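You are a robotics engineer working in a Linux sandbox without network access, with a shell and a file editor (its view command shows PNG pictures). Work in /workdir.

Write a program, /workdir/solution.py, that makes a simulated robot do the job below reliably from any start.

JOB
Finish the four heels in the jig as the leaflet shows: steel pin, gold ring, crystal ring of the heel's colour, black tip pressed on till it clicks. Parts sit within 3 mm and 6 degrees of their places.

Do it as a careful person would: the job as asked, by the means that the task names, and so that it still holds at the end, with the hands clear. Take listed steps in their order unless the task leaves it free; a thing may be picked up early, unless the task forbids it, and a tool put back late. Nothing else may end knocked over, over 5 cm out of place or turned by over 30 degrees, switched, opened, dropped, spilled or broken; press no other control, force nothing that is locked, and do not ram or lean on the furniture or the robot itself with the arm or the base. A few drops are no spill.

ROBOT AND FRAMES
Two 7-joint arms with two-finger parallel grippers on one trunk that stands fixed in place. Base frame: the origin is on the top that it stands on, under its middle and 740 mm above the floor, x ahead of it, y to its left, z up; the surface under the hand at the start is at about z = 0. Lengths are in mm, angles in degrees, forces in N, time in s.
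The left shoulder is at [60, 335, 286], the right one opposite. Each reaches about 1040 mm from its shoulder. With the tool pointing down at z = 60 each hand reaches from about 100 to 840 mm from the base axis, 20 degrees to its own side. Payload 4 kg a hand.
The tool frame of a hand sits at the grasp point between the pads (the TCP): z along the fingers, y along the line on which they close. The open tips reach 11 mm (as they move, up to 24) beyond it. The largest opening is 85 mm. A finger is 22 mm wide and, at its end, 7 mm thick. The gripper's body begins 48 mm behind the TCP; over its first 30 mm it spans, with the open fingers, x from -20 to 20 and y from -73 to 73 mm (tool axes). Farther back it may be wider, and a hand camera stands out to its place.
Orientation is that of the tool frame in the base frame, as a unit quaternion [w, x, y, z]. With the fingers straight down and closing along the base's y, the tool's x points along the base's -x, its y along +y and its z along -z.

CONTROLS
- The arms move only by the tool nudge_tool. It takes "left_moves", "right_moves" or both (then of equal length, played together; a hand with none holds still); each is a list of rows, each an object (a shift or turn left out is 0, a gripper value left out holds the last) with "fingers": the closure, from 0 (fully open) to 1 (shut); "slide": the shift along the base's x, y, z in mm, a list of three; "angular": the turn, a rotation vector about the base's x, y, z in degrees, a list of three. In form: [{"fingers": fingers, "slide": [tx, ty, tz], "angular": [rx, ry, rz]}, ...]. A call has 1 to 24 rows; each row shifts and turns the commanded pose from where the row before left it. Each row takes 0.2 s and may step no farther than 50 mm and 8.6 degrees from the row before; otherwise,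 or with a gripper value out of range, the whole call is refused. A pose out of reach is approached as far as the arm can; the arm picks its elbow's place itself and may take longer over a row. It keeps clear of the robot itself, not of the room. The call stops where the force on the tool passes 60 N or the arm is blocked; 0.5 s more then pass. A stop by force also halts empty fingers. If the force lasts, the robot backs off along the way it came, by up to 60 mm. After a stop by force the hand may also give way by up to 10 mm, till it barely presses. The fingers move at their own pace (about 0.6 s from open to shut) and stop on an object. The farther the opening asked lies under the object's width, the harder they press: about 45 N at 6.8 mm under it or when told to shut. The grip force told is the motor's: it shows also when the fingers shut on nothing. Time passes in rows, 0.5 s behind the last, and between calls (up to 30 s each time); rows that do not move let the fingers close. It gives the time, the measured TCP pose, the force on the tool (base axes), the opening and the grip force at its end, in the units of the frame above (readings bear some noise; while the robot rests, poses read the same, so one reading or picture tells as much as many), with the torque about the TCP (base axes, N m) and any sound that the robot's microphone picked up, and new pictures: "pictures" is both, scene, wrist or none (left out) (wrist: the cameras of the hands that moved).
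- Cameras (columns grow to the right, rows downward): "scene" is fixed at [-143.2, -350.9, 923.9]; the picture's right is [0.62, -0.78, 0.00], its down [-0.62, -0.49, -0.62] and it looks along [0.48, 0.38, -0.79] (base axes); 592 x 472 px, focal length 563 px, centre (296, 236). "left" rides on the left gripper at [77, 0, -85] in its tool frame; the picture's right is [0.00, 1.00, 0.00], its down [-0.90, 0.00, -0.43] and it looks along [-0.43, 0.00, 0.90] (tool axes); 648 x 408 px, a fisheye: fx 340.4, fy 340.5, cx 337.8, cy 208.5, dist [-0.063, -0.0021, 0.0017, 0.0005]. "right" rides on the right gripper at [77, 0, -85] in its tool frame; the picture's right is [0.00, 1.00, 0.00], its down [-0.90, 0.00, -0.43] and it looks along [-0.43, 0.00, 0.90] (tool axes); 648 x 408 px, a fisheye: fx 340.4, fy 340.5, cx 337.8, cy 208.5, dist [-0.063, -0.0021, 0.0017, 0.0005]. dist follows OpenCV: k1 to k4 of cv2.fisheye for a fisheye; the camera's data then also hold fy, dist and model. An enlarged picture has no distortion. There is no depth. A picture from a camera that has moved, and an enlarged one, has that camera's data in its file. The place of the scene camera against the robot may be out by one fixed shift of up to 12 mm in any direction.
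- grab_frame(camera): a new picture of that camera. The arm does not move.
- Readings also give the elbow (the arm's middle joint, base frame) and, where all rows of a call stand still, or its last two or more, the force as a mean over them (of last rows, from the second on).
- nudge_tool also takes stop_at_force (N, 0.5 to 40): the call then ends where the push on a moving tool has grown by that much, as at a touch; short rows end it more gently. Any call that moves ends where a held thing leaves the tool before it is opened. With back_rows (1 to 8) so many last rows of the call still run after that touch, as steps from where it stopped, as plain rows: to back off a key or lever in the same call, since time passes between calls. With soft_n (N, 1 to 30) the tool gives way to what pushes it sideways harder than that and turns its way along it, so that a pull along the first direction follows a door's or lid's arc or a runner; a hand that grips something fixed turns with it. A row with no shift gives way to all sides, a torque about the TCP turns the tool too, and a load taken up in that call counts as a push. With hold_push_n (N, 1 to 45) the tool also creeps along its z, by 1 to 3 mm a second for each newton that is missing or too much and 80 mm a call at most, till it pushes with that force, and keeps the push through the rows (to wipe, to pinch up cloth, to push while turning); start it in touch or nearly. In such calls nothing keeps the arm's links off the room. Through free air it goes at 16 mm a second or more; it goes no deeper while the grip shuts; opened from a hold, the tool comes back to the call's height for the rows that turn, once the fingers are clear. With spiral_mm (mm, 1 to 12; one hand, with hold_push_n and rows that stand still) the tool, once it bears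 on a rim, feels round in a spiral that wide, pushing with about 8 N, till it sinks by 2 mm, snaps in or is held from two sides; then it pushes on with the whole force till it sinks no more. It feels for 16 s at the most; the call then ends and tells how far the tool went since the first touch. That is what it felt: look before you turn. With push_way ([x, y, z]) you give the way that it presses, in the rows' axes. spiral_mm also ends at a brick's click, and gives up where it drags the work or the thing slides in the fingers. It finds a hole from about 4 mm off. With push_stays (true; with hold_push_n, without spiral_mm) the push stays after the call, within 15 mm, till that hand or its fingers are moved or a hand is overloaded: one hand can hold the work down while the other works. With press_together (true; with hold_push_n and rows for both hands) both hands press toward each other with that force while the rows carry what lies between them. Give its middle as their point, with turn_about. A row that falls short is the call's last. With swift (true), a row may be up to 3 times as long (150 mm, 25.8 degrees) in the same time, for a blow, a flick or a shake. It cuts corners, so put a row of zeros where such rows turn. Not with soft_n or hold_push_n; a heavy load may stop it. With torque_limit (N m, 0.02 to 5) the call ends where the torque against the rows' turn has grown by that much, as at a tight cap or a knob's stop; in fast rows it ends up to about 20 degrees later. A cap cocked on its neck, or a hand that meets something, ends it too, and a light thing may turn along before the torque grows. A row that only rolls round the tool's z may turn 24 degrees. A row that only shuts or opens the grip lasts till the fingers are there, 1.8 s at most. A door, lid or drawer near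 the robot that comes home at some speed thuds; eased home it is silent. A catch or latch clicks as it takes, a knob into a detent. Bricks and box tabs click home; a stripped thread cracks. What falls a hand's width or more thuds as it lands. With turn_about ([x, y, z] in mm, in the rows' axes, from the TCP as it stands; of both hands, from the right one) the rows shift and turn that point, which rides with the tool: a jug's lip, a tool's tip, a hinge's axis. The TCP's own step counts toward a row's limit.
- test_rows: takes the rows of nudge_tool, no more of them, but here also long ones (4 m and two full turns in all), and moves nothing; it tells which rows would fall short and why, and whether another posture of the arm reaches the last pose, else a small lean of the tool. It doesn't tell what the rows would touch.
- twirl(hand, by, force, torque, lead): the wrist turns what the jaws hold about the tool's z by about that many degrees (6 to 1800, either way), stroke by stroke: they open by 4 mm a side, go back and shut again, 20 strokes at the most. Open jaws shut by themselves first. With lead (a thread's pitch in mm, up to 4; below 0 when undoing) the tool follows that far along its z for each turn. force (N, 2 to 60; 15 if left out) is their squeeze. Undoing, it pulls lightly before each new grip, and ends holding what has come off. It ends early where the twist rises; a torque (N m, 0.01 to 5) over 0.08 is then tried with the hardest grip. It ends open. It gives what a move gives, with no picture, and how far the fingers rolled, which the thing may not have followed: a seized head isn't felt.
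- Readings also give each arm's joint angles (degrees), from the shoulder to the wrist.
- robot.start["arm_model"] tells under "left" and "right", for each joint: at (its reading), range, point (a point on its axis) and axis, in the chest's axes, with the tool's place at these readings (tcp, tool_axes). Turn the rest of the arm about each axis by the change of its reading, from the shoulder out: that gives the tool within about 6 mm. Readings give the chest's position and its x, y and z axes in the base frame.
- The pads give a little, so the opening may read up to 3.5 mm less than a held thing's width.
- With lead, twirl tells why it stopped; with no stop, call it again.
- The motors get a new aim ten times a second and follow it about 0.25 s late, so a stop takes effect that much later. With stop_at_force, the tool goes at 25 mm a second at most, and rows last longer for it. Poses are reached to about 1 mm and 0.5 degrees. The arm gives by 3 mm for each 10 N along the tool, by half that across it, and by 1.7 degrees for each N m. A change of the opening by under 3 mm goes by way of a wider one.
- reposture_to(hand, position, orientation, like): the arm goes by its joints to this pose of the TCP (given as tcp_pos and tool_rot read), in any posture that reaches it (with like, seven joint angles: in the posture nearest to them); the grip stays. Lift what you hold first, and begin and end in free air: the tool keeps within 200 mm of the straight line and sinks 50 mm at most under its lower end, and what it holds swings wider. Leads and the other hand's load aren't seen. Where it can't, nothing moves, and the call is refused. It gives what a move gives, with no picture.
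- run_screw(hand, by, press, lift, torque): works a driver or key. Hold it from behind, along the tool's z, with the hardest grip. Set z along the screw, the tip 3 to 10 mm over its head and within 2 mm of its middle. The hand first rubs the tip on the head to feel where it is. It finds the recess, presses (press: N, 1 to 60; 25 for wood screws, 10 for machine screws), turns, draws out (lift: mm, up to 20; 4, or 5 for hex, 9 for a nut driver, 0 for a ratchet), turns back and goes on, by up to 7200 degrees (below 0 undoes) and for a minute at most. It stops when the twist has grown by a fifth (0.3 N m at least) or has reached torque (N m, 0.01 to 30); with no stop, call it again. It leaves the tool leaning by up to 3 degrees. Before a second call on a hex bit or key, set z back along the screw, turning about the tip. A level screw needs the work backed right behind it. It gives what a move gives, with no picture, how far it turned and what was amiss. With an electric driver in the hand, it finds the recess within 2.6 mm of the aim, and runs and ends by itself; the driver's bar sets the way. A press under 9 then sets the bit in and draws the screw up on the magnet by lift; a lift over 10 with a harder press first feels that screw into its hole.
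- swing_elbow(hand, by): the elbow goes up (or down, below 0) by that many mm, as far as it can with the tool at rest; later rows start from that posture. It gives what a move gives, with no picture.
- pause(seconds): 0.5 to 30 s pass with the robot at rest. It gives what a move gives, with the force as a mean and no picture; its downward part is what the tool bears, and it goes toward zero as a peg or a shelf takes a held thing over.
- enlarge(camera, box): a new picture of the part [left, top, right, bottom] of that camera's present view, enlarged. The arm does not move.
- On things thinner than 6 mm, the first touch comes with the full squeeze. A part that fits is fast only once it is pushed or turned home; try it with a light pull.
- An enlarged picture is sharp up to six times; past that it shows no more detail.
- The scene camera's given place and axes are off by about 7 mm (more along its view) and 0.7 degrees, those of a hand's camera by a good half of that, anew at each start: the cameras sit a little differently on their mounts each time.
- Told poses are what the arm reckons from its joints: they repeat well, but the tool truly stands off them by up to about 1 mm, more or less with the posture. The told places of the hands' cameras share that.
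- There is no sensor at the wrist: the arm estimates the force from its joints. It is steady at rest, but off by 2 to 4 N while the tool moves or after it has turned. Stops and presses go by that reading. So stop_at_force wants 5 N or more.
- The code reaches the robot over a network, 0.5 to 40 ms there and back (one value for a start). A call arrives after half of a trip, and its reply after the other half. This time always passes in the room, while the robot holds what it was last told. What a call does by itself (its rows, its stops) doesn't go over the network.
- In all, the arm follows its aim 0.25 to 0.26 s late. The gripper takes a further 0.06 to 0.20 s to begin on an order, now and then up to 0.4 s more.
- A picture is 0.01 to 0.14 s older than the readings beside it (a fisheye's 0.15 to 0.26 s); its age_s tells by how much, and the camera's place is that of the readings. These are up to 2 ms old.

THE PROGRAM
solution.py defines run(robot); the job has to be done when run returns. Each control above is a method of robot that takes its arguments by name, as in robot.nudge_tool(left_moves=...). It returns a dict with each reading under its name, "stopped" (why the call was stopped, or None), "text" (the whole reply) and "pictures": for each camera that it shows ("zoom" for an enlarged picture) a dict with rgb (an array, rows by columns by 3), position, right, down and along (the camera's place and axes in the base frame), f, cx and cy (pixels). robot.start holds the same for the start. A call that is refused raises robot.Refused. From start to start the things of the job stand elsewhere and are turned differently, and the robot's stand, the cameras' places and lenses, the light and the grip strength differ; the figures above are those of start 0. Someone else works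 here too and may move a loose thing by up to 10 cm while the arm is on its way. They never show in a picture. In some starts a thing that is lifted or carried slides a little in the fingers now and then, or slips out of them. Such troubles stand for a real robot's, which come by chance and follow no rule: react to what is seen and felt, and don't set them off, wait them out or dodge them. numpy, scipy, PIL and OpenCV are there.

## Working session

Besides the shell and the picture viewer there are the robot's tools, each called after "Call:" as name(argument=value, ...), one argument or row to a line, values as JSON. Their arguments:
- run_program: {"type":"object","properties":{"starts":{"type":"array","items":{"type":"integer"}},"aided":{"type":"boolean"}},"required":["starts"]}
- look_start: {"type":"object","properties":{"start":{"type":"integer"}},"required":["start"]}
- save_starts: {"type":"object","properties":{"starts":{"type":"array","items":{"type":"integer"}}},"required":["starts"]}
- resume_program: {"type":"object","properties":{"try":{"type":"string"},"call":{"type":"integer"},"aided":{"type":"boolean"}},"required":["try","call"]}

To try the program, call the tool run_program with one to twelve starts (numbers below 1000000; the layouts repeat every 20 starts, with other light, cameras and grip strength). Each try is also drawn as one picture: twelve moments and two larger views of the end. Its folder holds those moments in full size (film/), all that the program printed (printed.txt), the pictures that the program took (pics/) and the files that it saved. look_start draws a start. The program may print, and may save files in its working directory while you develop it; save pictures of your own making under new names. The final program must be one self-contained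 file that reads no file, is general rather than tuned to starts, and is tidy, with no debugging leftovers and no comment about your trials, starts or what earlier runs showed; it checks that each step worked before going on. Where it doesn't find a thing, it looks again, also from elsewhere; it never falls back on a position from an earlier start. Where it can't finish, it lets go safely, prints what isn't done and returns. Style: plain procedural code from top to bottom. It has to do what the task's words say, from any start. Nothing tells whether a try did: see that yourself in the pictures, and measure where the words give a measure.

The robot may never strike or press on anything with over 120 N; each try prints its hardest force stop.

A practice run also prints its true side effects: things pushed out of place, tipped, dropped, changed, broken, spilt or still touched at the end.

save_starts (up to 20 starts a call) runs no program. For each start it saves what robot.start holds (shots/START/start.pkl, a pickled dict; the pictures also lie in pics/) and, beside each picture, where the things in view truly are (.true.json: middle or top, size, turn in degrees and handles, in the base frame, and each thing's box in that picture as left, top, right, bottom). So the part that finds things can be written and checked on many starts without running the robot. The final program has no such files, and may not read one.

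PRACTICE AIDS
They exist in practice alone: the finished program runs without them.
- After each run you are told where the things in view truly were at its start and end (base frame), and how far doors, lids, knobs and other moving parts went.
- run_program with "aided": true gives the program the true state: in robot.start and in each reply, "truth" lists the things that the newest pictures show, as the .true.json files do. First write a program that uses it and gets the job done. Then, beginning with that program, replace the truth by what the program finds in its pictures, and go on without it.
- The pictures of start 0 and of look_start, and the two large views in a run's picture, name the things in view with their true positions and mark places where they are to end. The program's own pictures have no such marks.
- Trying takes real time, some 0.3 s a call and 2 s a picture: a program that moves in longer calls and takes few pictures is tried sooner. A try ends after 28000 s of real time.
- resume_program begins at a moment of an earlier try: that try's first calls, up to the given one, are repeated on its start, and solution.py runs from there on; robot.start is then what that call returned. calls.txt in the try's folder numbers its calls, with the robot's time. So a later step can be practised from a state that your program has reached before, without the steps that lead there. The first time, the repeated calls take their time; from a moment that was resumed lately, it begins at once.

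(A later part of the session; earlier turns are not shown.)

```bash
cd /workdir/dev; cat p3_move.py
```

```text
# ---------------------------------------------------------------- reach and room

SHOULDERS = {"left": np.array([60.0, 330, 286]), "right": np.array([60.0, -330, 286])}
RESTS = {"left": (230, 720, 300), "right": (320, -540, 300)}
OTHER = {"left": "right", "right": "left"}
UPPER_ARM, FOREARM, WRIST_TO_TCP = 421, 314.5, 309.5
OPEN = 85
SAFE_HEIGHT = 130
ROBOT = {}


class Trouble(Exception):
    """A step did not work out."""


def tool_at(position, turn, lean):
    """A tool pose; at a lean of 0 it points down, and more lean brings the camera over the fingers."""
    return frame(position, UP * turn) @ frame(turn=(0, 180 + lean, 0))


def reading(hand, name):
    return np.array(ROBOT["reply"][f"{hand}_{name}"], float)


def tool_pose(hand):
    turn = Rotation.from_quat(np.roll(reading(hand, "tool_rot"), -1)).as_rotvec(degrees=True)
    return frame(reading(hand, "tcp_pos"), turn)


def carried(poses, points):
    """The points, given in the tool frame, for each pose of an array."""
    return np.einsum("...ij,pj->...pi", poses[..., :3, :3], points) + poses[..., None, :3, 3]


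def wrist_and_elbow(hand, poses):
    """Where the wrist is, and the elbow at its highest."""
    wrist = poses[..., :3, 3] - WRIST_TO_TCP * poses[..., :3, 2]
    span, way = length(wrist - SHOULDERS[hand])[..., None], unit(wrist - SHOULDERS[hand])
    along = (span ** 2 + UPPER_ARM ** 2 - FOREARM ** 2) / (2 * span)
    rise = np.sqrt(np.maximum(UPPER_ARM ** 2 - along ** 2, 1))
    return wrist, SHOULDERS[hand] + along * way + rise * unit(UP - way * way[..., 2:])


def bearing(hand, poses):
    """The direction in which the wrist lies from the shoulder."""
    out = wrist_and_elbow(hand, poses)[0] - SHOULDERS[hand]
    return np.degrees(np.arctan2(out[..., 1], out[..., 0]))


def strain(hand, poses):
    """From 0 where the arm is at ease to 1 where a joint is at its limit."""
    wrist, elbow = wrist_and_elbow(hand, poses)
    forearm = unit(wrist - elbow)
    local = np.einsum("...i,...ij->...j", forearm, poses[..., :3, :3])
    twist = angle(np.cross(elbow - SHOULDERS[hand], forearm), np.cross(forearm, poses[..., :3, 2]))
    return np.max([np.interp(length(wrist - SHOULDERS[hand]), (255, 330, 630, 720), (1, 0, 0, 1)),
                   np.interp(angle(forearm, poses[..., :3, 2]), (8, 30, 90, 113), (1, 0, 0, 1)),
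                   np.interp(twist, (80, 160), (0, 1)),
                   np.interp(abs(np.degrees(np.arctan2(local[..., 1], local[..., 0]))), (125, 168), (0, 1)),
                   np.interp(abs(bearing(hand, poses)), (90, 125), (0, 1))], axis=0)


def hand_balls(opening, load=None):
    """Balls (x, y, z, radius) in the tool frame that cover a hand, its camera and its load."""
    half, tip = opening / 2, finger_reach(opening)
    side = [(-6, half + 3.5, tip - 5.5, 5), (6, half + 3.5, tip - 5.5, 5), (-3, half + 6, tip - 18, 8),
            (3, half + 6, tip - 18, 8), (0, half + 10, tip - 33, 14), (0, half + 20, tip - 53, 20),
            (0, 46 + half / 5, -60, 24), (52, 25, -168, 32)]
    balls = side + [(x, -y, z, radius) for x, y, z, radius in side]
    balls += [(0, 0, -90, 44), (0, 0, -130, 50), (0, 0, -180, 54), (0, 0, -240, 56), (0, 0, -305, 62),
              (84, 0, -98, 36), (52, 0, -122, 30)]
    if load:
        part = PARTS[load["name"]]
        balls += [(*apply(load["pose"], UP * z), min(part["radius"], 9))
                  for z in np.linspace(0, part["height"], 2 + part["height"] // 10)]
        if part is HEEL:
            balls += [(*point, 10) for point in apply(load["pose"], circle(15, 6, 8))]
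    return np.array(balls, float)


def rod(start, end, radius):
    """A solid is a box, given by its pose and half sizes, and widened across its z by a radius."""
    start, end = np.array(start, float), np.array(end, float)
    return pointed(frame((start + end) / 2), unit(end - start)), (0, 0, length(end - start) / 2), radius


def fixtures(hand, but_place=None):
    """The solids that a hand must keep off, with the other arm parked."""
    other = tool_at(RESTS[OTHER[hand]], 0, 0)
    wrist, elbow = wrist_and_elbow(OTHER[hand], other)
    solids = [(frame((0, 0, -100)), (2000, 2000, 100), 0), (frame((-20, 0, 93)), (90, 26, 10), 0),
              rod((0, 0, -50), (0, 0, 85), 50), rod((0, 0, 100), (-200, 0, 700), 25),
              rod(SHOULDERS[OTHER[hand]], elbow, 55), rod(elbow, wrist, 55), rod(wrist, other[:3, 3], 110)]
    for shoulder in SHOULDERS.values():
        solids += [rod(shoulder - 300 * UP, shoulder, 50), rod(shoulder - 70 * UP, shoulder + 50 * UP, 60)]
    if "mat" in WORLD:
        (mat, half), (leaflet, span) = WORLD["mat"], WORLD["leaflet"]
        solids += [(mat, (*(half - 2), MAT_TOP), 0), (leaflet @ frame((0, 40, 0)), (span, 42, 160), 0),
                   (mat @ frame((0, half[1] + 295, 0)), (2000, 100, 2000), 0)]
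        solids += [(pose, (*size, 35), 0) for pose, size in WORLD["cloths"]]
    if "jig" in WORLD:
        solids.append((WORLD["jig"] @ frame((0, 0, -10)), (150, 45, 10), 1))
        for place, x in enumerate(POCKETS):
            solids += [(WORLD["jig"] @ frame((x, 4, 0)), (0, 0, 8), 26),
                       (WORLD["jig"] @ frame((x, 17, 0)), (25, 12, 8), 1)]
            if WORLD["done"][place] and place != but_place:
                seat = seat_of(place)
                solids += [rod(seat[:3, 3], apply(seat, UP * 25), 22),
                           rod(seat[:3, 3], apply(seat, UP * stack_height(place)), 12)]
    if "block" in WORLD:
        solids.append((WORLD["block"], (80, 23, 20), 1))
    return solids


def litter(but_near=None):
    """The solids of the loose parts."""
    solids = []
    for thing in loose_parts():
        part, foot = PARTS[thing["name"]], thing["at"] * (1, 1, 0)
        if thing["likely"] > 0.45 and (but_near is None or length((foot - but_near)[:2]) > part["radius"] + 10):
            solids.append(rod(foot, thing["at"] + UP * (24 if "slot" in thing else 5), part["radius"] + 2))
            if part is HEEL:
                solids.append(rod(foot, foot + UP * 78, 18))
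    return solids


def gaps(poses, balls, solids):
    """For each pose and each solid, how far the nearest ball is from it."""
    centres = carried(poses, balls[:, :3])
    result = np.zeros(poses.shape[:-2] + (len(solids),))
    for number, (pose, half, radius) in enumerate(solids):
        beyond = abs(apply(inverse(pose), centres)) - half
        across = length(np.maximum(beyond[..., :2], 0)) + np.minimum(beyond[..., :2].max(-1), 0) - radius
        both = np.stack([across, beyond[..., 2]], axis=-1)
        distance = length(np.maximum(both, 0)) + np.minimum(both.max(-1), 0)
        result[..., number] = (distance - balls[:, 3]).min(-1)
    return result


def effort(hand, poses, balls, hard, soft):
    """How awkward each tool pose of an array is; endless where it is out of reach or blocked."""
    strained = strain(hand, poses)
    cost = np.full(strained.shape, np.inf)
    within = strained < 1
    room = gaps(poses[within], balls, hard + soft)
    blocked = np.where(room[:, :len(hard)].min(-1) < 0, np.inf, 0)
    berth = np.array([max(5, radius / 4) for _, _, radius in hard + soft])
    cost[within] = 4 * strained[within] ** 2 + np.exp(-np.maximum(room, -15) / berth).sum(-1) + blocked
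    return cost


def detour(start, poses):
    """A small cost for the way from one pose to each of an array."""
    cosine = (np.einsum("...ij,ij->...", poses[..., :3, :3], start[:3, :3]) - 1) / 2
    return 0.2 * np.arccos(np.clip(cosine, -1, 1)) + length(poses[..., :3, 3] - start[:3, 3]) / 1500


def balls_of(hand):
    return hand_balls(reading(hand, "grip_width"), ROBOT["loads"][hand])


def easiest(hand, poses, extra=0, but_place=None):
    """The one of these tool poses that suits the hand best."""
    poses = np.array(poses)
    cost = effort(hand, poses, balls_of(hand), fixtures(hand, but_place), litter())
    cost += detour(tool_pose(hand), poses) + extra
    if not np.isfinite(cost).any():
        raise Trouble(f"the {hand} hand has no room or reach there")
    return poses[cost.argmin()]


def raised(hand, pose, height):
    """The pose, lifted till nothing of the hand and its load is under that height."""
    balls = balls_of(hand)
    return shifted(pose, UP * max(0, height - np.min(apply(pose, balls[:, :3])[:, 2] - balls[:, 3])))


def between(start, end, step=35, rounds=0, bulge=(0, 0, 0)):
    """The poses on the way from start to end, with further whole turns and a bulge to one side."""
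    tilt = swing(start[:3, 2], end[:3, 2])
    roll = turn_between(pointed(start, end[:3, 2]), end) @ end[:3, 2] + 360 * rounds
    shift, bulge = end[:3, 3] - start[:3, 3], np.array(bulge)
    count = int(max((length(shift) + 3 * length(bulge)) / step, np.hypot(length(tilt), roll) / 8)) + 1
    return [placed(frame(turn=tilt * t) @ start @ frame(turn=UP * roll * t),
                   start[:3, 3] + t * shift + 4 * t * (1 - t) * bulge) for t in np.arange(1, count + 1) / count]


def routes(hand, start, goal):
    """Ways from start to goal, the plainest first."""
    if length((goal - start)[:2, 3]) < 60 and length(turn_between(start, goal)) < 20:
        yield between(start, goal)
    outward = unit(((start[:3, 3] + goal[:3, 3]) / 2 - SHOULDERS[hand]) * (1, 1, 0))
    for side, drift in ((outward, 0), (np.cross(outward, UP), 0), (outward, 0.4), (np.cross(outward, UP), 0.4)):
        for height in (SAFE_HEIGHT, 210, 300):
            for bulge in np.outer((0, 70, -70, 150, -150, 240), side):
                first, last = (shifted(raised(hand, pose, height), drift * bulge) for pose in (start, goal))
                for rounds in (0, 1, -1):
                    yield between(start, first) + between(first, last, 35, rounds, bulge) + between(last, goal)


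# ---------------------------------------------------------------- moving

def command(hand, rows, **options):
    """Play rows; returns whether they were stopped."""
    for first in range(0, len(rows), 24):
        reply = ROBOT["reply"] = ROBOT["api"].nudge_tool(**{f"{hand}_moves": rows[first:first + 24]}, **options)
        ROBOT["clicked"] |= any(sound in str(reply.get("heard")) for sound in ("snap", "click"))
        load = ROBOT["loads"][hand]
        if load and reading(hand, "grip_width") < PARTS[load["name"]]["width"] / 2:
            ROBOT["loads"][hand] = None
            raise Trouble(f"the {load['name']} slipped out of the fingers")
        if reply["stopped"]:
            return True
    return False


def follow(hand, path, rest=2, **options):
    """Move along poses and rest for some rows; returns whether the move was stopped."""
    rows = [{"slide": (after - before)[:3, 3].tolist(), "angular": turn_between(before, after).tolist()}
            for before, after in zip([tool_pose(hand)] + path, path)]
    return command(hand, rows + [{}] * rest, **options)


def feel(hand, shift, step=2, force=6):
    """Shift the tool slowly till it touches something; returns whether it did."""
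    start = tool_pose(hand)
    return follow(hand, between(start, shifted(start, shift), step), 0, stop_at_force=force)


def slide(hand, shift, step=12):
    goal = shifted(tool_pose(hand), shift)
    if all(follow(hand, between(tool_pose(hand), goal, step), 1) for _ in range(2)):
        raise Trouble(f"the {hand} hand was stopped")


def settle(hand, goal, axis=UP):
    """Correct the tool's pose till it is on the line through goal along axis."""
    for attempt in range(6):
        miss = (goal - tool_pose(hand))[:3, 3]
        if length(np.cross(miss, axis)) < 0.25 + 0.06 * attempt and abs(miss @ axis) < 1.5:
            return
        follow(hand, between(tool_pose(hand), shifted(goal, -0.25 * miss * (attempt > 0))), 1)


def set_fingers(hand, opening):
    command(hand, [{"fingers": float(np.clip(1 - opening / OPEN, 0, 1))}] * 2)


def reposture(hand, pose, wrist=(0, 70, 0)):
    """Go by the joints to a pose nearby, with the upper arm untwisted."""
    first = float(bearing(hand, pose)) * (1 if hand == "right" else -1)
    ROBOT["reply"] = ROBOT["api"].reposture_to(
        hand=hand, position=pose[:3, 3].tolist(), like=[first, 20, 0, 90, *wrist],
        orientation=np.roll(Rotation.from_matrix(pose[:3, :3]).as_quat(), 1).tolist())


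def ease_arm(hand):
    """Bring the elbow back up, and untwist the upper arm if there is room for that."""
    pose = tool_pose(hand)
    sag = wrist_and_elbow(hand, pose)[1][2] - reading(hand, "elbow")[2]
    if sag > 15 and abs(reading(hand, "joint angles")[2]) < 75:
        ROBOT["reply"] = ROBOT["api"].swing_elbow(hand=hand, by=float(sag + 5))
    joints = reading(hand, "joint angles").tolist()
    if abs(joints[2]) > 50 and (raised(hand, pose, SAFE_HEIGHT) - pose)[2, 3] < 5:
        lift = (raised(hand, pose, SAFE_HEIGHT + 60) - pose)[:3, 3]
        slide(hand, lift, 35)
        with suppress(ROBOT["api"].Refused):
            reposture(hand, tool_pose(hand), joints[4:])
        slide(hand, -lift, 35)


def clear_route(hand, goal):
    """A way to the goal that is clear of everything and, as far as may be, in reach."""
    start, balls, solids = tool_pose(hand), balls_of(hand), fixtures(hand) + litter()
    needed = np.minimum(gaps(np.array([start, goal]), balls, solids).min(0) - 2, 6)
    best, least = None, np.inf
    for path in routes(hand, start, goal):
        faults = np.sum(strain(hand, np.array(path)) >= 1)
        if faults < least and (gaps(np.array(path), balls, solids) > needed).all():
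            best, least = path, faults
        if least == 0:
            break
    if best is None:
        raise Trouble(f"the {hand} hand has no clear way")
    return best


def arrived(hand, goal):
    return length((goal - tool_pose(hand))[:3, 3]) < 4 and length(turn_between(tool_pose(hand), goal)) < 2


def travel(hand, goal):
    """Bring the hand to a pose, in legs between which the arm is eased."""
    for attempt in range(4):
        path = np.array(clear_route(hand, goal))
        swept = np.cumsum(abs(np.diff(bearing(hand, path), prepend=bearing(hand, tool_pose(hand))))) + 0.01
        count = int(swept[-1] / 60) + 1
        for leg in np.split(path, np.searchsorted(swept, swept[-1] * np.arange(1, count) / count)):
            if follow(hand, between(tool_pose(hand), leg[0], 45) + list(leg[1:])):
                raise Trouble(f"the {hand} hand was stopped on its way")
            ease_arm(hand)
            if not arrived(hand, leg[-1]):
                break
        if arrived(hand, goal):
            return
        if attempt == 1:
            unwind(hand)
    raise Trouble(f"the {hand} hand falls short")


def unwind(hand):
    """Lift the hand, and bring the arm's joints near the middle of their ranges."""
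    slide(hand, UP * max(0, 290 - tool_pose(hand)[2, 3]), 35)
    position = reading(hand, "tcp_pos")
    reposture(hand, tool_at(position, 180 + bearing(hand, tool_at(position, 0, 0)), 0))


def parked(hand):
    return length(reading(hand, "tcp_pos") - RESTS[hand]) < 20


def park(hand):
    if not parked(hand):
        travel(hand, easiest(hand, [tool_at(RESTS[hand], turn, 0) for turn in range(0, 360, 15)]))


# ---------------------------------------------------------------- taking pictures

NOMINAL_MOUNT = frame((77, 0, -85), (0, -25.47, 0)) @ frame(turn=(0, 0, 90))


def view_of(hand, picture):
    told = np.eye(4)
    told[:3, :3] = Rotation.from_matrix(np.column_stack([picture[k] for k in ("right", "down", "along")])).as_matrix()
    tool = placed(told @ inverse(NOMINAL_MOUNT), reading(hand, "tcp_pos"))
    return {"rgb": picture["rgb"].astype(np.float32), "tool": tool, "camera": tool @ ROBOT["mounts"][hand],
            "f": picture["f"], "centre": np.array([picture["cx"], picture["cy"]]), "dist": picture.get("dist"),
            "opening": reading(hand, "grip_width"), "grey": ROBOT["greys"][hand]}


def lens_of(hand):
    """The whole view of a hand's camera, in the tool frame."""
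    return dict(view_of(hand, ROBOT["api"].start["pictures"][hand]), tool=np.eye(4), camera=ROBOT["mounts"][hand])


def snapshot(hand):
    return view_of(hand, ROBOT["api"].grab_frame(camera=hand)["pictures"][hand])


def close_up(hand, point, radius):
    lens, local = lens_of(hand), apply(inverse(tool_pose(hand)), point)
    size = np.array(lens["rgb"].shape[1::-1])
    half = int(np.clip(radius * pixels_per_mm(lens, local), 54, size[1] / 2))
    u, v = np.clip(project(lens, local), half, size - half).astype(int).tolist()
    reply = ROBOT["api"].enlarge(camera=hand, box=[u - half, v - half, u + half, v + half])
    return view_of(hand, reply["pictures"]["zoom"])


def calibrate(hand):
    """Find how the camera sits on the hand, from the edges of the wide open finger pads."""
    pads = {side: np.array([0, 45 * side, -9.0]) for side in (1, -1)}
    views = [dict(close_up(hand, apply(tool_pose(hand), pad), 25), opening=300) for pad in pads.values()]
    tool, camera, shifts = views[0]["tool"], views[0]["camera"], []
    for view, (side, pad) in zip(views, pads.items()):
        shape = pad_shape([side])
        shape["edges"][:, 0] -= pad
        guesses = [tool @ frame(pad + depth * unit(pad - NOMINAL_MOUNT[:3, 3])) for depth in range(-9, 10, 3)]
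        shifts.append(search(shape, guesses, [view], 13, density=4)[0][1][:3, 3] - apply(tool, pad))
    starts = [shifted(tool, np.mean(shifts, axis=0) + camera[:3, :3] @ (across, 0, depth))
              for across in (-1.4, -0.7, 0, 0.7, 1.4) for depth in (-4, -2, 0, 2, 4)]
    pose, share = max((refine(pad_shape([1, -1]), start, views, (5, 5, 5, 1, 1, 1), (1, 0.7, 0.5, 0.3, 0.3))
                       for start in starts), key=lambda fit: fit[1])
    if share > ROBOT["calibrated"][hand]:
        ROBOT["mounts"][hand], ROBOT["calibrated"][hand] = inverse(pose) @ camera, share


def look_from_above(hand, x, y):
    """A whole picture from high over a point of the table."""
    poses = [tool_at((x, y, 430), turn, lean) @ frame(-NOMINAL_MOUNT[:3, 3])
             for turn in range(0, 360, 15) for lean in (15, 5, 30)]
    travel(hand, easiest(hand, poses, np.tile((0, 0.5, 0.5), 24)))
    return snapshot(hand)


def look_past_fingers(hand, pose, point, radius, slant, height=SAFE_HEIGHT, axis=UP):
    """A close-up of a point at a slant to an axis; the hand is turned as in pose and stays over the height."""
    pose, lens, balls = raised(hand, pose, height), lens_of(hand), balls_of(hand)
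    poses = np.array([shifted(pose, (x, y, z)) for x in range(-160, 161, 16) for y in range(-160, 161, 16)
                      for z in (0, 70)])
    eye, local = lens["camera"][:3, 3], carried(inverse(poses), [point])[:, 0]
    near = balls[balls[:, 2] > -70]
    spread = np.degrees(0.6 * radius / length(local - eye))
    free = angle(near[:, :3] - eye, (local - eye)[:, None]) - np.degrees(near[:, 3] / length(near[:, :3] - eye))
    pixels, size = project(lens, local), lens["rgb"].shape[1::-1]
    border = np.degrees(np.minimum(pixels, size - pixels).min(-1) / lens["f"])
    hidden = np.maximum(spread - np.minimum(free.min(-1), border - 3), 0)
    slants = 90 - abs(90 - angle(carried(poses, [eye])[:, 0] - point, axis))
    travel(hand, easiest(hand, poses, hidden + abs(slants - slant) / 6 + (poses[:, 2, 3] - pose[2, 3]) / 50))
    return close_up(hand, point, radius)
```

```bash
cd /workdir/dev; cat p4_task.py
```

```text
# ---------------------------------------------------------------- measuring

def best_fit(shape, guesses, views, reach, slack, gates=None, tries=3):
    found = search(shape, guesses, views, reach, gates)[:tries]
    return max((refine(shape, pose, views, slack) for _, pose in found), key=lambda fit: fit[1])


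def colour_share(name, pose, views, levels=(0.3, 0.6, 1)):
    """How much of a part's picture has the part's colour."""
    part = PARTS[name]
    radius = 0.7 * min(part["radius"], 9)
    points = apply(pose, np.vstack([circle(radius, part["height"] * level, 16) for level in levels]))
    values = np.concatenate([sample(colours(view)[colour_of(name)].astype(np.float32),
                                    project(view, points))[in_sight(view, points)] for view in views])
    return values.sum() / max(len(values), 1)


def resting(part, at, tilt=0, way=0, spin=0):
    """The pose of a part that stands, leans or lies at a place of the table."""
    lift = part["height"] / 2 * abs(np.cos(np.radians(tilt))) + min(part["radius"], 9) * np.sin(np.radians(tilt))
    middle = frame((at[0], at[1], floor_under(at) + lift), UP * way) @ frame(turn=(0, tilt, 0))
    return middle @ frame(-UP * part["height"] / 2, UP * spin)


def measure_standing_pin(at, views):
    guess = frame(at - UP * PIN["height"] / 2)
    pose, share = best_fit(PIN_IN_BLOCK, [guess], views, 14, (3, 3, 2, 1.5, 1.5, 0.01))
    if share < 0.6 or abs(pose - guess)[2, 3] > 5:
        raise Trouble("no pin stands at that place of the block")
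    return pose


def measure_lying_pin(at, views):
    found = [gleams(view, np.append(at[:2], floor_under(at) + 3), 22, 0.5)[:1] for view in views]
    if not all(found) or np.mean([best[0][0] for best in found]) < 0.33:
        raise Trouble("no steel pin shows where it was expected")
    _, middle, way = found[-1][0]
    return resting(PIN, on_level(views[-1], project(views[-1], middle), floor_under(middle) + 3), 90, way)


def measure_loose(thing, views):
    """The pose of a loose part, which may stand, lean or lie."""
    name, part, at = thing["name"], PARTS[thing["name"]], thing["at"]
    if part is PIN:
        return measure_standing_pin(at, views) if "slot" in thing else measure_lying_pin(at, views)
    gates = [colours(view)[colour_of(name)] for view in views]
    spins = range(0, 360, 15) if part is HEEL else [0]
    standing = [resting(part, at, spin=spin) for spin in spins] + [resting(part, at, 180)] * (part is TIP)
    leaning = [resting(part, at, tilt, way, spin)
               for tilt in part["tilts"] for way in range(0, 360, part["ways"]) for spin in spins[::3]]
    best = (None, 0)
    for guesses, give, tries in ((standing, 0.5, 3), (leaning, 10, 8)):
        slack = (4, 4, 4, give, give, 20 if part is HEEL else 0.01)
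        pose, share = best_fit(part["shape"], guesses, views, part["radius"] + 8, slack, gates, tries)
        if part is HEEL:
            guesses = [pose @ frame(turn=UP * spin) for spin in spins]
            pose, share = best_fit(part["shape"], guesses, views, 3, slack, gates)
        if share > best[1] + 0.04 and colour_share(name, pose, views) > 0.4 and -3 < middle_of(name, pose)[2] < 70:
            best = pose, share
        if best[1] > 0.78:
            break
    pose, share = best
    if share < 0.55:
        raise Trouble(f"no {name} shows where it was expected")
    return upended(name, pose) if part is not HEEL and pose[2, 2] < 0 else pose


def facing(pose, view):
    """How squarely a view sees a part's top (1) or its foot (-1)."""
    return unit(view["camera"][:3, 3] - apply(pose, 6 * UP)) @ pose[:3, 2]


def with_bore_at_foot(name, pose, view):
    """The pose of a tip, upended if the picture shows that its dark bore is at the other end."""
    pose = pose if facing(pose, view) > 0 else upended(name, pose)
    middle, face = (np.median(sample(view["rgb"].mean(-1), project(view, apply(pose, circle(radius, TIP["height"])))))
                    for radius in (1.7, 6))
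    return upended(name, pose) if middle < 0.75 * face else pose


def measure_again(shape, pose, view):
    """How far a part lies off the pose that other views gave."""
    guess = search(shape, [pose], [view], 6)[0][1]
    guess = placed(pose, on_level(view, project(view, guess[:3, 3]), pose[2, 3]))
    found, share = refine(shape, guess, [view], (2, 2, 0.01, 0.01, 0.01, 0.01), (1.5, 1, 0.5), frame(guess[:3, 3]))
    if share < 0.4:
        raise Trouble("the part no longer shows at its place")
    return (found - pose)[:3, 3]


def measure_load(load, view):
    """The pose of the held part in the tool frame; it may have slid down, spun or tipped between the pads."""
    part, tool = PARTS[load["name"]], view["tool"]
    pose = tool @ load["gripped"]
    axes = placed(pointed(tool, -pose[:3, 2]), apply(pose, UP * part["grip"]))
    maps = edge_maps(view, axes[:3, 3], density=4)
    spins = range(-40, 41, 5) if part is HEEL else [0]
    fits = [(0.3, tool @ load["pose"])]
    for tips, doubt in (([0], 0), ([-24, -18, -12, -8, -4, 4, 8, 12, 18, 24], 0.08)):
        guesses = [axes @ frame(turn=(0, tip, 0)) @ frame(UP * sunk, UP * spin) @ inverse(axes) @ pose
                   for tip in tips for sunk in np.arange(-3, 2.2 * part["span"], 1.5) for spin in spins]
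        guesses.sort(key=lambda guess: -slide_outline(part["shape"], guess, view, *maps, 0)[0])
        for guess in [pose] + guesses[:4]:
            slack = (0.5, 0.3, 1.5, 0.5, 3 if doubt else 0.7, 10 if part is HEEL else 0.01)
            found, share = refine(part["shape"], guess, [view], slack, (1, 0.7, 0.5, 0.5), axes)
            fits.append((share - doubt - 0.03 * (guess is not pose), found))
        if max(merit for merit, _ in fits) > 0.75:
            break
    return inverse(tool) @ max(fits, key=lambda fit: fit[0])[1]


def measure_pocket(place, views):
    """The pose that a heel takes in an empty pocket, or None."""
    shape = dict(JIG, edges=JIG["edges"].copy())
    shape["edges"][:, 0] -= (POCKETS[place], BORE_Y, 0)
    guesses = [seat_of(place) @ frame(turn=UP * turn) for turn in (-3, 0, 3)]
    pose, share = best_fit(shape, guesses, views, 10, (4, 4, 4, 1.5, 1.5, 3))
    return pose if share > 0.5 and abs(pose[2, 3] - MAT_TOP - 12) < 12 else None


def measure_stack(place, count, views):
    """The pose of the heel in a pocket if its stack shows that many parts, or else None."""
    name = part_for(place, min(count, 4) - 1)
    pose, share = best_fit(STACKS[count], [seat_of(place)], views, 10, (3, 3, 2, 0.7, 0.7, 0.5))
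    _, top = refine(TOPS[count], pose, views[:1], (0.4, 0.4, 0.3, 0.01, 0.01, 0.01), (1.2, 0.7, 0.5, 0.5))
    covered = colour_share(name, pose @ frame(UP * PARTS[name]["rest"]), views[1:], [1]) < 0.4
    fits = share > 0.45 and top > 0.48 and abs(pose - seat_of(place))[2, 3] < 4
    return pose if fits and covered == (count == 5) else None


def measure_pin_head(seat, views):
    """How far the top of the pin stands off its heel's axis."""
    guess = seat @ frame(UP * PIN["rest"])
    pose, share = refine(PIN_HEAD, guess, views[-1:], (0.7, 0.7, 0.1, 0.01, 0.01, 0.01), (0.9, 0.6, 0.4))
    return (pose - guess)[:3, 3] * (share > 0.5)


# ---------------------------------------------------------------- looking round

def survey(shift=0):
    """Look over the whole table, and note the furniture, the jig, the block and the loose parts."""
    views = []
    for hand, lanes in (("right", range(-360, 0, 120)), ("left", range(840, -1, -120))):
        park(OTHER[hand])
        set_fingers(hand, OPEN)
        own = []
        for y in lanes:
            own.append(look_from_above(hand, 270 if (y // 120 + shift) % 2 else 420, y + 25 * (shift % 3)))
            if ROBOT["calibrated"][hand] < 0.94 - 0.02 * len(own) - 0.05 * shift:
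                calibrate(hand)
        ROBOT["greys"][hand] = grey_of(own)
        views += [dict(view, camera=view["tool"] @ ROBOT["mounts"][hand], grey=ROBOT["greys"][hand]) for view in own]
    if "mat" not in WORLD:
        spot_furniture(views)
    if "mat" not in WORLD:
        raise Trouble("the mat does not show")
    note_jig(views)
    block = spot_block(views)
    if block is not None:
        WORLD["block"] = block
    spot_parts(views)


def note_jig(views):
    jig = spot_jig(views)
    if jig is None:
        raise Trouble("the jig does not show")
    WORLD["jig"] = jig
    WORLD["seats"] = [frame((x, BORE_Y, 0)) for x in POCKETS]
    if "labels" not in WORLD:
        maps, points = top_maps(views, jig[2, 3], ("pink", "purple"))
        local = apply(inverse(jig), points)[..., :2]
        spots = [(abs(local - (x, LABEL_Y)) < (20, 6)).all(-1) for x in POCKETS]
        WORLD["labels"] = [max(maps, key=lambda colour: maps[colour][spot].sum()) for spot in spots]


def look_at_place(hand, place, pose):
    """Measure a pocket and count the parts in it, with the hand turned as in pose; returns the views."""
    done = WORLD["done"][place]
    for attempt in range(4):
        top = apply(seat_of(place), UP * stack_height(place))
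        point, radius = (top - 14 * UP, 32) if done else (apply(seat_of(place), (0, -10, 4)), 50)
        views = [look_past_fingers(hand, pose, point, radius, (33, 40, 28, 45)[attempt]),
                 look_past_fingers(hand, pose, point, radius * 0.8, 5, top[2] + 15)]
        for count in [done + 1] * (0 < done < 5) + [done] + [done - 1] * (done > 1 and attempt > 0):
            seat = measure_stack(place, count, views) if count else measure_pocket(place, views)
            if seat is not None:
                WORLD["seats"][place], WORLD["done"][place] = inverse(WORLD["jig"]) @ seat, count
                if count != done:
                    raise Trouble(f"pocket {place + 1} holds {count} parts, not {done}")
                return views
        x, y = WORLD["jig"][:2, 3]
        note_jig([look_from_above(hand, np.clip(x + side, 250, 450), y + side) for side in (-50, 50)])
    if done == 1:
        WORLD["done"][place] = 0
    raise Trouble(f"pocket {place + 1} does not show as it should")


# ---------------------------------------------------------------- picking up

LEANS = np.array([*range(-150, -29, 15), -20, -10, 0, 10, 20, *range(30, 151, 15), 180])
PAD_SHIFTS = np.array([-7, 0, 7])
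GRIPS = np.array([[[tool_at((0, 0, 0), turn, lean) @ frame((shift, 0, 0)) for shift in PAD_SHIFTS]
                   for lean in LEANS] for turn in range(0, 360, 15)])
PAD_TIP = 24
FLOOR_GAP = 0.8
PLAY, LEAST_PLAY = 18, 8


def goal_of(name, place):
    return seat_of(place) @ frame(UP * PARTS[name]["rest"])


def grips_on(part, pose, play):
    """Tool poses that grip a part where it lies, with the pads just off the floor, and their flaws."""
    grips = pose @ frame(UP * part["grip"]) @ GRIPS @ frame(UP * (part["depth"] - PAD_TIP))
    inner, outer = part["width"] / 2, (part["width"] + play) / 2 + 5
    corners = carried(grips, [(x, y, PAD_TIP) for x in (-11, 0, 11) for y in (-outer, -inner, inner, outer)])
    closing = grips[..., :3, 1]
    lift = np.maximum((floor_under(corners) + FLOOR_GAP - corners[..., 2]).max(-1), 0)
    grips[..., :3, 3] += lift[..., None] * unit(UP - closing * closing[..., 2:])
    line = apply(pose, np.outer(part["grip"] + np.linspace(-1, 1, 17) * part["span"], UP))
    local = carried(inverse(grips), line)
    covered = np.mean((abs(local[..., 0]) < 10) & (local[..., 2] < PAD_TIP - 1), axis=-1)
    leaning = np.interp(LEANS, (-60, -30, 0, 20, 30, 60, 90), (3, 1.8, 1, 0, 0.2, 1.5, 2.5))
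    flaws = 3 * (1 - covered) + 4 * abs(closing[..., 2]) + leaning[:, None] + 0.03 * abs(PAD_SHIFTS)
    if part is HEEL:
        flaws += 3 * ((GRIPS[..., 1, 0] < -0.45) & (LEANS[:, None] > 0))
    return grips, np.where(covered < 0.3, np.inf, flaws)


def plan_grip(name, pose, place, any_turn):
    """The best hand, opening and grip for a part, and whether that grip leads straight to its place."""
    part, plans = PARTS[name], []
    soft, tilt = litter(middle_of(name, pose)), angle(pose[:3, 2], UP)
    if part is not HEEL and 5 < tilt < 175:
        pose = frame(pose[:3, 3], UP * np.degrees(np.arctan2(pose[1, 2], pose[0, 2]))) @ frame(turn=(0, tilt, 0))
    ways = [pose] if tilt < 60 or part is HEEL or part is TIP else [pose, upended(name, pose)]
    rights_it = abs(LEANS) <= (150 if tilt > 120 or part is PIN else 60 if tilt > 25 else 45)
    aside = np.where(rights_it, 12, 22)[:, None]
    ends = goal_of(name, place) @ frame(UP * part["grip"]) @ GRIPS @ frame(UP * (part["depth"] - PAD_TIP))
    for hand in SHOULDERS:
        placing = effort(hand, ends, hand_balls(part["width"] + PLAY), fixtures(hand, place), soft)
        placing += 2 * strain(hand, frame(UP * 60) @ ends) ** 4
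        placing = placing.min(axis=0) + np.zeros(placing.shape) if any_turn else placing
        for way, play in product(ways, (PLAY, LEAST_PLAY)):
            grips, cost = grips_on(part, way, play)
            cost += effort(hand, grips, hand_balls(part["width"] + play), fixtures(hand), soft) + 2 * (play < PLAY)
            cost += 2 * strain(hand, frame(UP * 110) @ grips) ** 4 + np.minimum(placing, aside)
            cost += detour(tool_pose(hand), grips) + parked(hand)
            best = np.unravel_index(cost.argmin(), cost.shape)
            plans.append({"cost": cost[best], "hand": hand, "pose": way, "grip": grips[best],
                          "opening": part["width"] + play, "direct": (placing < aside)[best]})
    plan = min(plans, key=lambda plan: plan["cost"])
    if not np.isfinite(plan["cost"]):
        raise Trouble(f"no hand can grip the {name}")
    return plan


def promise(thing):
    """How likely a loose part is there; places that were tried in vain count less."""
    misses = sum(name == thing["name"] and length(at - thing["at"]) < 15 for name, at in WORLD["tried"])
    return thing["likely"] * 0.4 ** misses


def ready(plan):
    """Park the other hand and open this one for the grip."""
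    park(OTHER[plan["hand"]])
    if abs(reading(plan["hand"], "grip_width") - plan["opening"]) > 2:
        set_fingers(plan["hand"], plan["opening"])
    return plan["hand"], plan["grip"]


def hover_over(hand, grip, at, radius):
    """Bring the open fingers over a loose part; returns a close-up of it."""
    travel(hand, shifted(grip, UP * 45))
    return close_up(hand, at, radius)


def inspect(thing, place):
    """Look closely at what may be a loose part; returns its pose."""
    name, part, at = thing["name"], PARTS[thing["name"]], thing["at"]
    foot = at[2] - part["height"] / 2 if "slot" in thing else floor_under(at)
    hand, grip = ready(plan_grip(name, frame((at[0], at[1], foot + 8)), place, True))
    radius = 20 + part["height"] / 2
    views = [look_past_fingers(hand, grip, at, radius, 33)]
    if part is PIN and "slot" not in thing:
        views.append(look_past_fingers(hand, grip, at, radius + 10, 0, 80))
    else:
        views.append(hover_over(hand, grip, at, radius))
    pose = measure_loose(thing, views)
    if part is TIP:
        if max(abs(facing(pose, view)) for view in views) < 0.45:
            views.append(look_past_fingers(hand, grip, at, radius, 50, axis=pose[:3, 2]))
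        pose = with_bore_at_foot(name, pose, max(views, key=lambda view: abs(facing(pose, view))))
    return pose


def find_part(name, place):
    """Inspect what may be a part of that name, the likeliest first; returns the part and a plan to grip it."""
    things = sorted((thing for thing in loose_parts() if thing["name"] == name), key=promise, reverse=True)
    for thing in things[:6]:
        sure = promise(thing) > 0.7
        WORLD["tried"].append((name, thing["at"]))
        try:
            return thing, plan_grip(name, inspect(thing, place), place, PARTS[name] is not HEEL)
        except Trouble:
            if sure:
                raise
    raise Trouble(f"no {name} is in sight and in reach")


def pick_up(name, place):
    """Find a part, measure it and lift it; returns the hand and whether this grip leads to the place."""
    thing, plan = find_part(name, place)
    part, pose = PARTS[name], plan["pose"]
    hand, grip = ready(plan)
    lying_pin = part is PIN and "slot" not in thing
    if not lying_pin and (parked(hand) or length(turn_between(tool_pose(hand), grip)) > 20):
        view = hover_over(hand, grip, middle_of(name, pose), 20 + part["height"] / 2)
        shift = measure_again(PIN_IN_BLOCK if part is PIN else part["shape"], pose, view)
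        pose, grip = shifted(pose, shift), shifted(grip, shift)
    WORLD["loose"] = [other for other in WORLD["loose"] if other is not thing]
    travel(hand, shifted(grip, UP * 35))
    if feel(hand, (shifted(grip, UP * 5) - tool_pose(hand))[:3, 3], 4):
        raise Trouble(f"a finger met something beside the {name}")
    settle(hand, shifted(grip, UP * 5))
    if feel(hand, -UP * ((tool_pose(hand) - grip)[2, 3] + 6 * lying_pin)) and not lying_pin:
        slide(hand, UP * 1.5)
    set_fingers(hand, 0)
    if not -min(4.5, part["width"] / 2) < reading(hand, "grip_width") - part["width"] < 2.5:
        set_fingers(hand, plan["opening"])
        raise Trouble(f"the fingers missed the {name}")
    if lying_pin:
        pose = shifted(pose, UP * ((tool_pose(hand) - grip)[2, 3] + FLOOR_GAP))
    held = inverse(tool_pose(hand)) @ pose @ frame(UP * part["grip"])
    held = placed(pointed(held, unit(held[:3, 2] * (1, 0, 1))), held[:3, 3] * (1, 0, 1)) @ frame(-UP * part["grip"])
    ROBOT["loads"][hand] = {"name": name, "gripped": held, "pose": held, "slot": thing.get("slot")}
    slide(hand, UP * 30, 7)
    if "slot" not in thing:
        WORLD["tried"].pop()
    return hand, plan["direct"]


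# ---------------------------------------------------------------- putting down

def let_go(hand, lift):
    load, ROBOT["loads"][hand] = ROBOT["loads"][hand], None
    WORLD["slots"] = [slot for slot in WORLD["slots"] if slot != load["slot"]]
    set_fingers(hand, PARTS[load["name"]]["width"] + PLAY)
    slide(hand, lift)


def set_aside(hand):
    """Put the held part on a free spot of the mat: standing if the grip allows it, or else lying."""
    load, (mat, half) = ROBOT["loads"][hand], WORLD["mat"]
    lean = np.degrees(np.arctan2(load["pose"][0, 2], -load["pose"][2, 2]))
    if abs(lean) > 68 or PARTS[load["name"]] is PIN:
        lean -= np.copysign(180 if abs(lean) > 160 else PARTS[load["name"]]["tilts"][-1], lean)
    spots = np.array([frame((x, y, 60)) for x in range(250, 520, 20) for y in range(-200, 700, 20)])
    spots = spots[(abs(apply(inverse(mat), spots[:, :3, 3])[:, :2]) < half - 70).all(-1)]
    taken = [thing["at"] for thing in loose_parts() if thing["likely"] > 0.45]
    taken += [apply(WORLD["jig"], (x, y, 0)) for x in range(-140, 141, 35) for y in (-35, 35)]
    taken += [apply(WORLD["block"], (x, 0, 0)) for x in range(-70, 71, 35) if "block" in WORLD]
    room = length(spots[:, None, :2, 3] - np.array(taken)[:, :2]).min(-1)
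    cost = np.maximum(90 - room, 0) / 10 + length(spots[:, :2, 3] - (350, 60)) / 100
    best = np.argsort(cost)[:25]
    to_tool = frame(-middle_of(load["name"], load["pose"]))
    poses = [raised(hand, tool_at(spot[:3, 3] - 60 * UP, turn, lean) @ to_tool, MAT_TOP + 8)
             for spot in spots[best] for turn in range(0, 360, 20)]
    travel(hand, easiest(hand, poses, np.repeat(cost[best], 18)))
    feel(hand, -UP * 30)
    at = middle_of(load["name"], tool_pose(hand) @ load["pose"])
    slide(hand, UP * 1)
    let_go(hand, UP * 50)
    WORLD["loose"].append({"name": load["name"], "at": at, "likely": 1.1})


def placing_pose(hand, goal, place):
    """The tool pose that brings the held part to goal; a round part may take any turn about its axis."""
    load = ROBOT["loads"][hand]
    if PARTS[load["name"]] is HEEL:
        return goal @ inverse(load["pose"])
    goal = placed(pointed(tool_pose(hand) @ load["pose"], goal[:3, 2]), goal[:3, 3])
    poses = np.array([goal @ frame(turn=UP * turn) @ inverse(load["pose"]) for turn in range(0, 360, 10)])
    return easiest(hand, poses, 2 * strain(hand, frame(UP * 60) @ poses) ** 4, place)


def push_home(hand, end, axis):
    """Move along -axis to a little past end, going on after a touch while it gives; returns the way left."""
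    left = (tool_pose(hand) - end)[:3, 3] @ axis
    for _ in range(4):
        touched = feel(hand, (shifted(end, -3 * axis) - tool_pose(hand))[:3, 3])
        before, left = left, (tool_pose(hand) - end)[:3, 3] @ axis
        if not touched or left < 1 or before - left < 1.2 or ROBOT["clicked"]:
            break
    return left


def fit_on(hand, place):
    """Take the held part to its place, set it in, let go and see that it sits."""
    load = ROBOT["loads"][hand]
    name, part = load["name"], PARTS[load["name"]]
    entered = max(4, 0.4 * part["travel"])
    for _ in range(3):
        end = placing_pose(hand, goal_of(name, place), place)
        views = look_at_place(hand, place, end)
        middle = middle_of(name, tool_pose(hand) @ load["pose"])
        load["pose"] = measure_load(load, close_up(hand, middle, max(part["radius"], part["height"] / 4) + 14))
        goal = goal_of(name, place)
        if WORLD["done"][place] > 1:
            goal = shifted(goal, 0.7 * measure_pin_head(seat_of(place), views))
        if part is not HEEL:
            goal = placed(pointed(tool_pose(hand) @ load["pose"], goal[:3, 2]), goal[:3, 3])
        end, axis = goal @ inverse(load["pose"]), goal[:3, 2]
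        above = shifted(end, axis * (part["travel"] + 4))
        travel(hand, shifted(above, axis * 14))
        feel(hand, (above - tool_pose(hand))[:3, 3], 4)
        settle(hand, above, axis)
        ROBOT["clicked"] = False
        left = push_home(hand, end, axis)
        if left > entered and not ROBOT["clicked"]:
            command(hand, [{}] * 2, hold_push_n=8, spiral_mm=4, push_way=(-axis).tolist())
            left = (tool_pose(hand) - end)[:3, 3] @ axis
        if part is TIP and left < entered and not ROBOT["clicked"]:
            feel(hand, -axis * 14, 2, 20)
            left = (tool_pose(hand) - end)[:3, 3] @ axis
        if (ROBOT["clicked"] or left < 1) if part is TIP else left < entered:
            break
        slide(hand, axis * max(part["travel"] + 4 - left, 3))
    else:
        raise Trouble(f"the {name} does not go into its place")
    WORLD["done"][place] += 1
    let_go(hand, axis * 36)
    look_at_place(hand, place, end)


# ---------------------------------------------------------------- the job

def free_hands():
    """Lift the working hand clear, and put down what it holds."""
    for hand in SHOULDERS:
        if not parked(hand):
            pose = tool_pose(hand)
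            slide(hand, (raised(hand, pose, SAFE_HEIGHT) - pose)[:3, 3], 20)
            if ROBOT["loads"][hand]:
                set_aside(hand)


def run(robot):
    ROBOT.update(api=robot, reply=robot.start, clicked=False, loads=dict.fromkeys(SHOULDERS),
                 mounts=dict.fromkeys(SHOULDERS, NOMINAL_MOUNT), calibrated=dict.fromkeys(SHOULDERS, 0.5),
                 greys=dict.fromkeys(SHOULDERS, np.ones(3)))
    WORLD.update(loose=[], tried=[], slots=[-60, -20, 20, 60], done=[0] * 4)
    for hand in SHOULDERS:
        unwind(hand)
    troubles, fresh = np.zeros((4, 6), int), False
    while troubles.sum() < 24:
        open_places = [place for place, count in enumerate(WORLD["done"]) if count < 5 and troubles[place, count] < 6]
        if not open_places:
            break
        place = min(open_places, key=lambda place: (WORLD["done"][place], troubles[place, WORLD["done"][place]]))
        step = WORLD["done"][place]
        try:
            if not fresh:
                free_hands()
                survey(troubles.sum())
                fresh = True
            hand, direct = pick_up(part_for(place, step), place)
            if direct:
                fit_on(hand, place)
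            else:
                troubles[place, step] += 1
                set_aside(hand)
        except (Trouble, robot.Refused) as trouble:
            print(f"Heel {place + 1}, step {step + 1}: {trouble}.")
            troubles[place, step] += 1
            fresh = False
    for hand in sorted(SHOULDERS, key=parked):
        try:
            free_hands()
            park(hand)
        except (Trouble, robot.Refused) as trouble:
            print(f"On clearing the hands: {trouble}.")
    for place, count in enumerate(WORLD["done"]):
        if count < 5:
            print(f"Not done: heel {place + 1} lacks", ", ".join(step.format("").strip() for step in STEPS[count:]))
```

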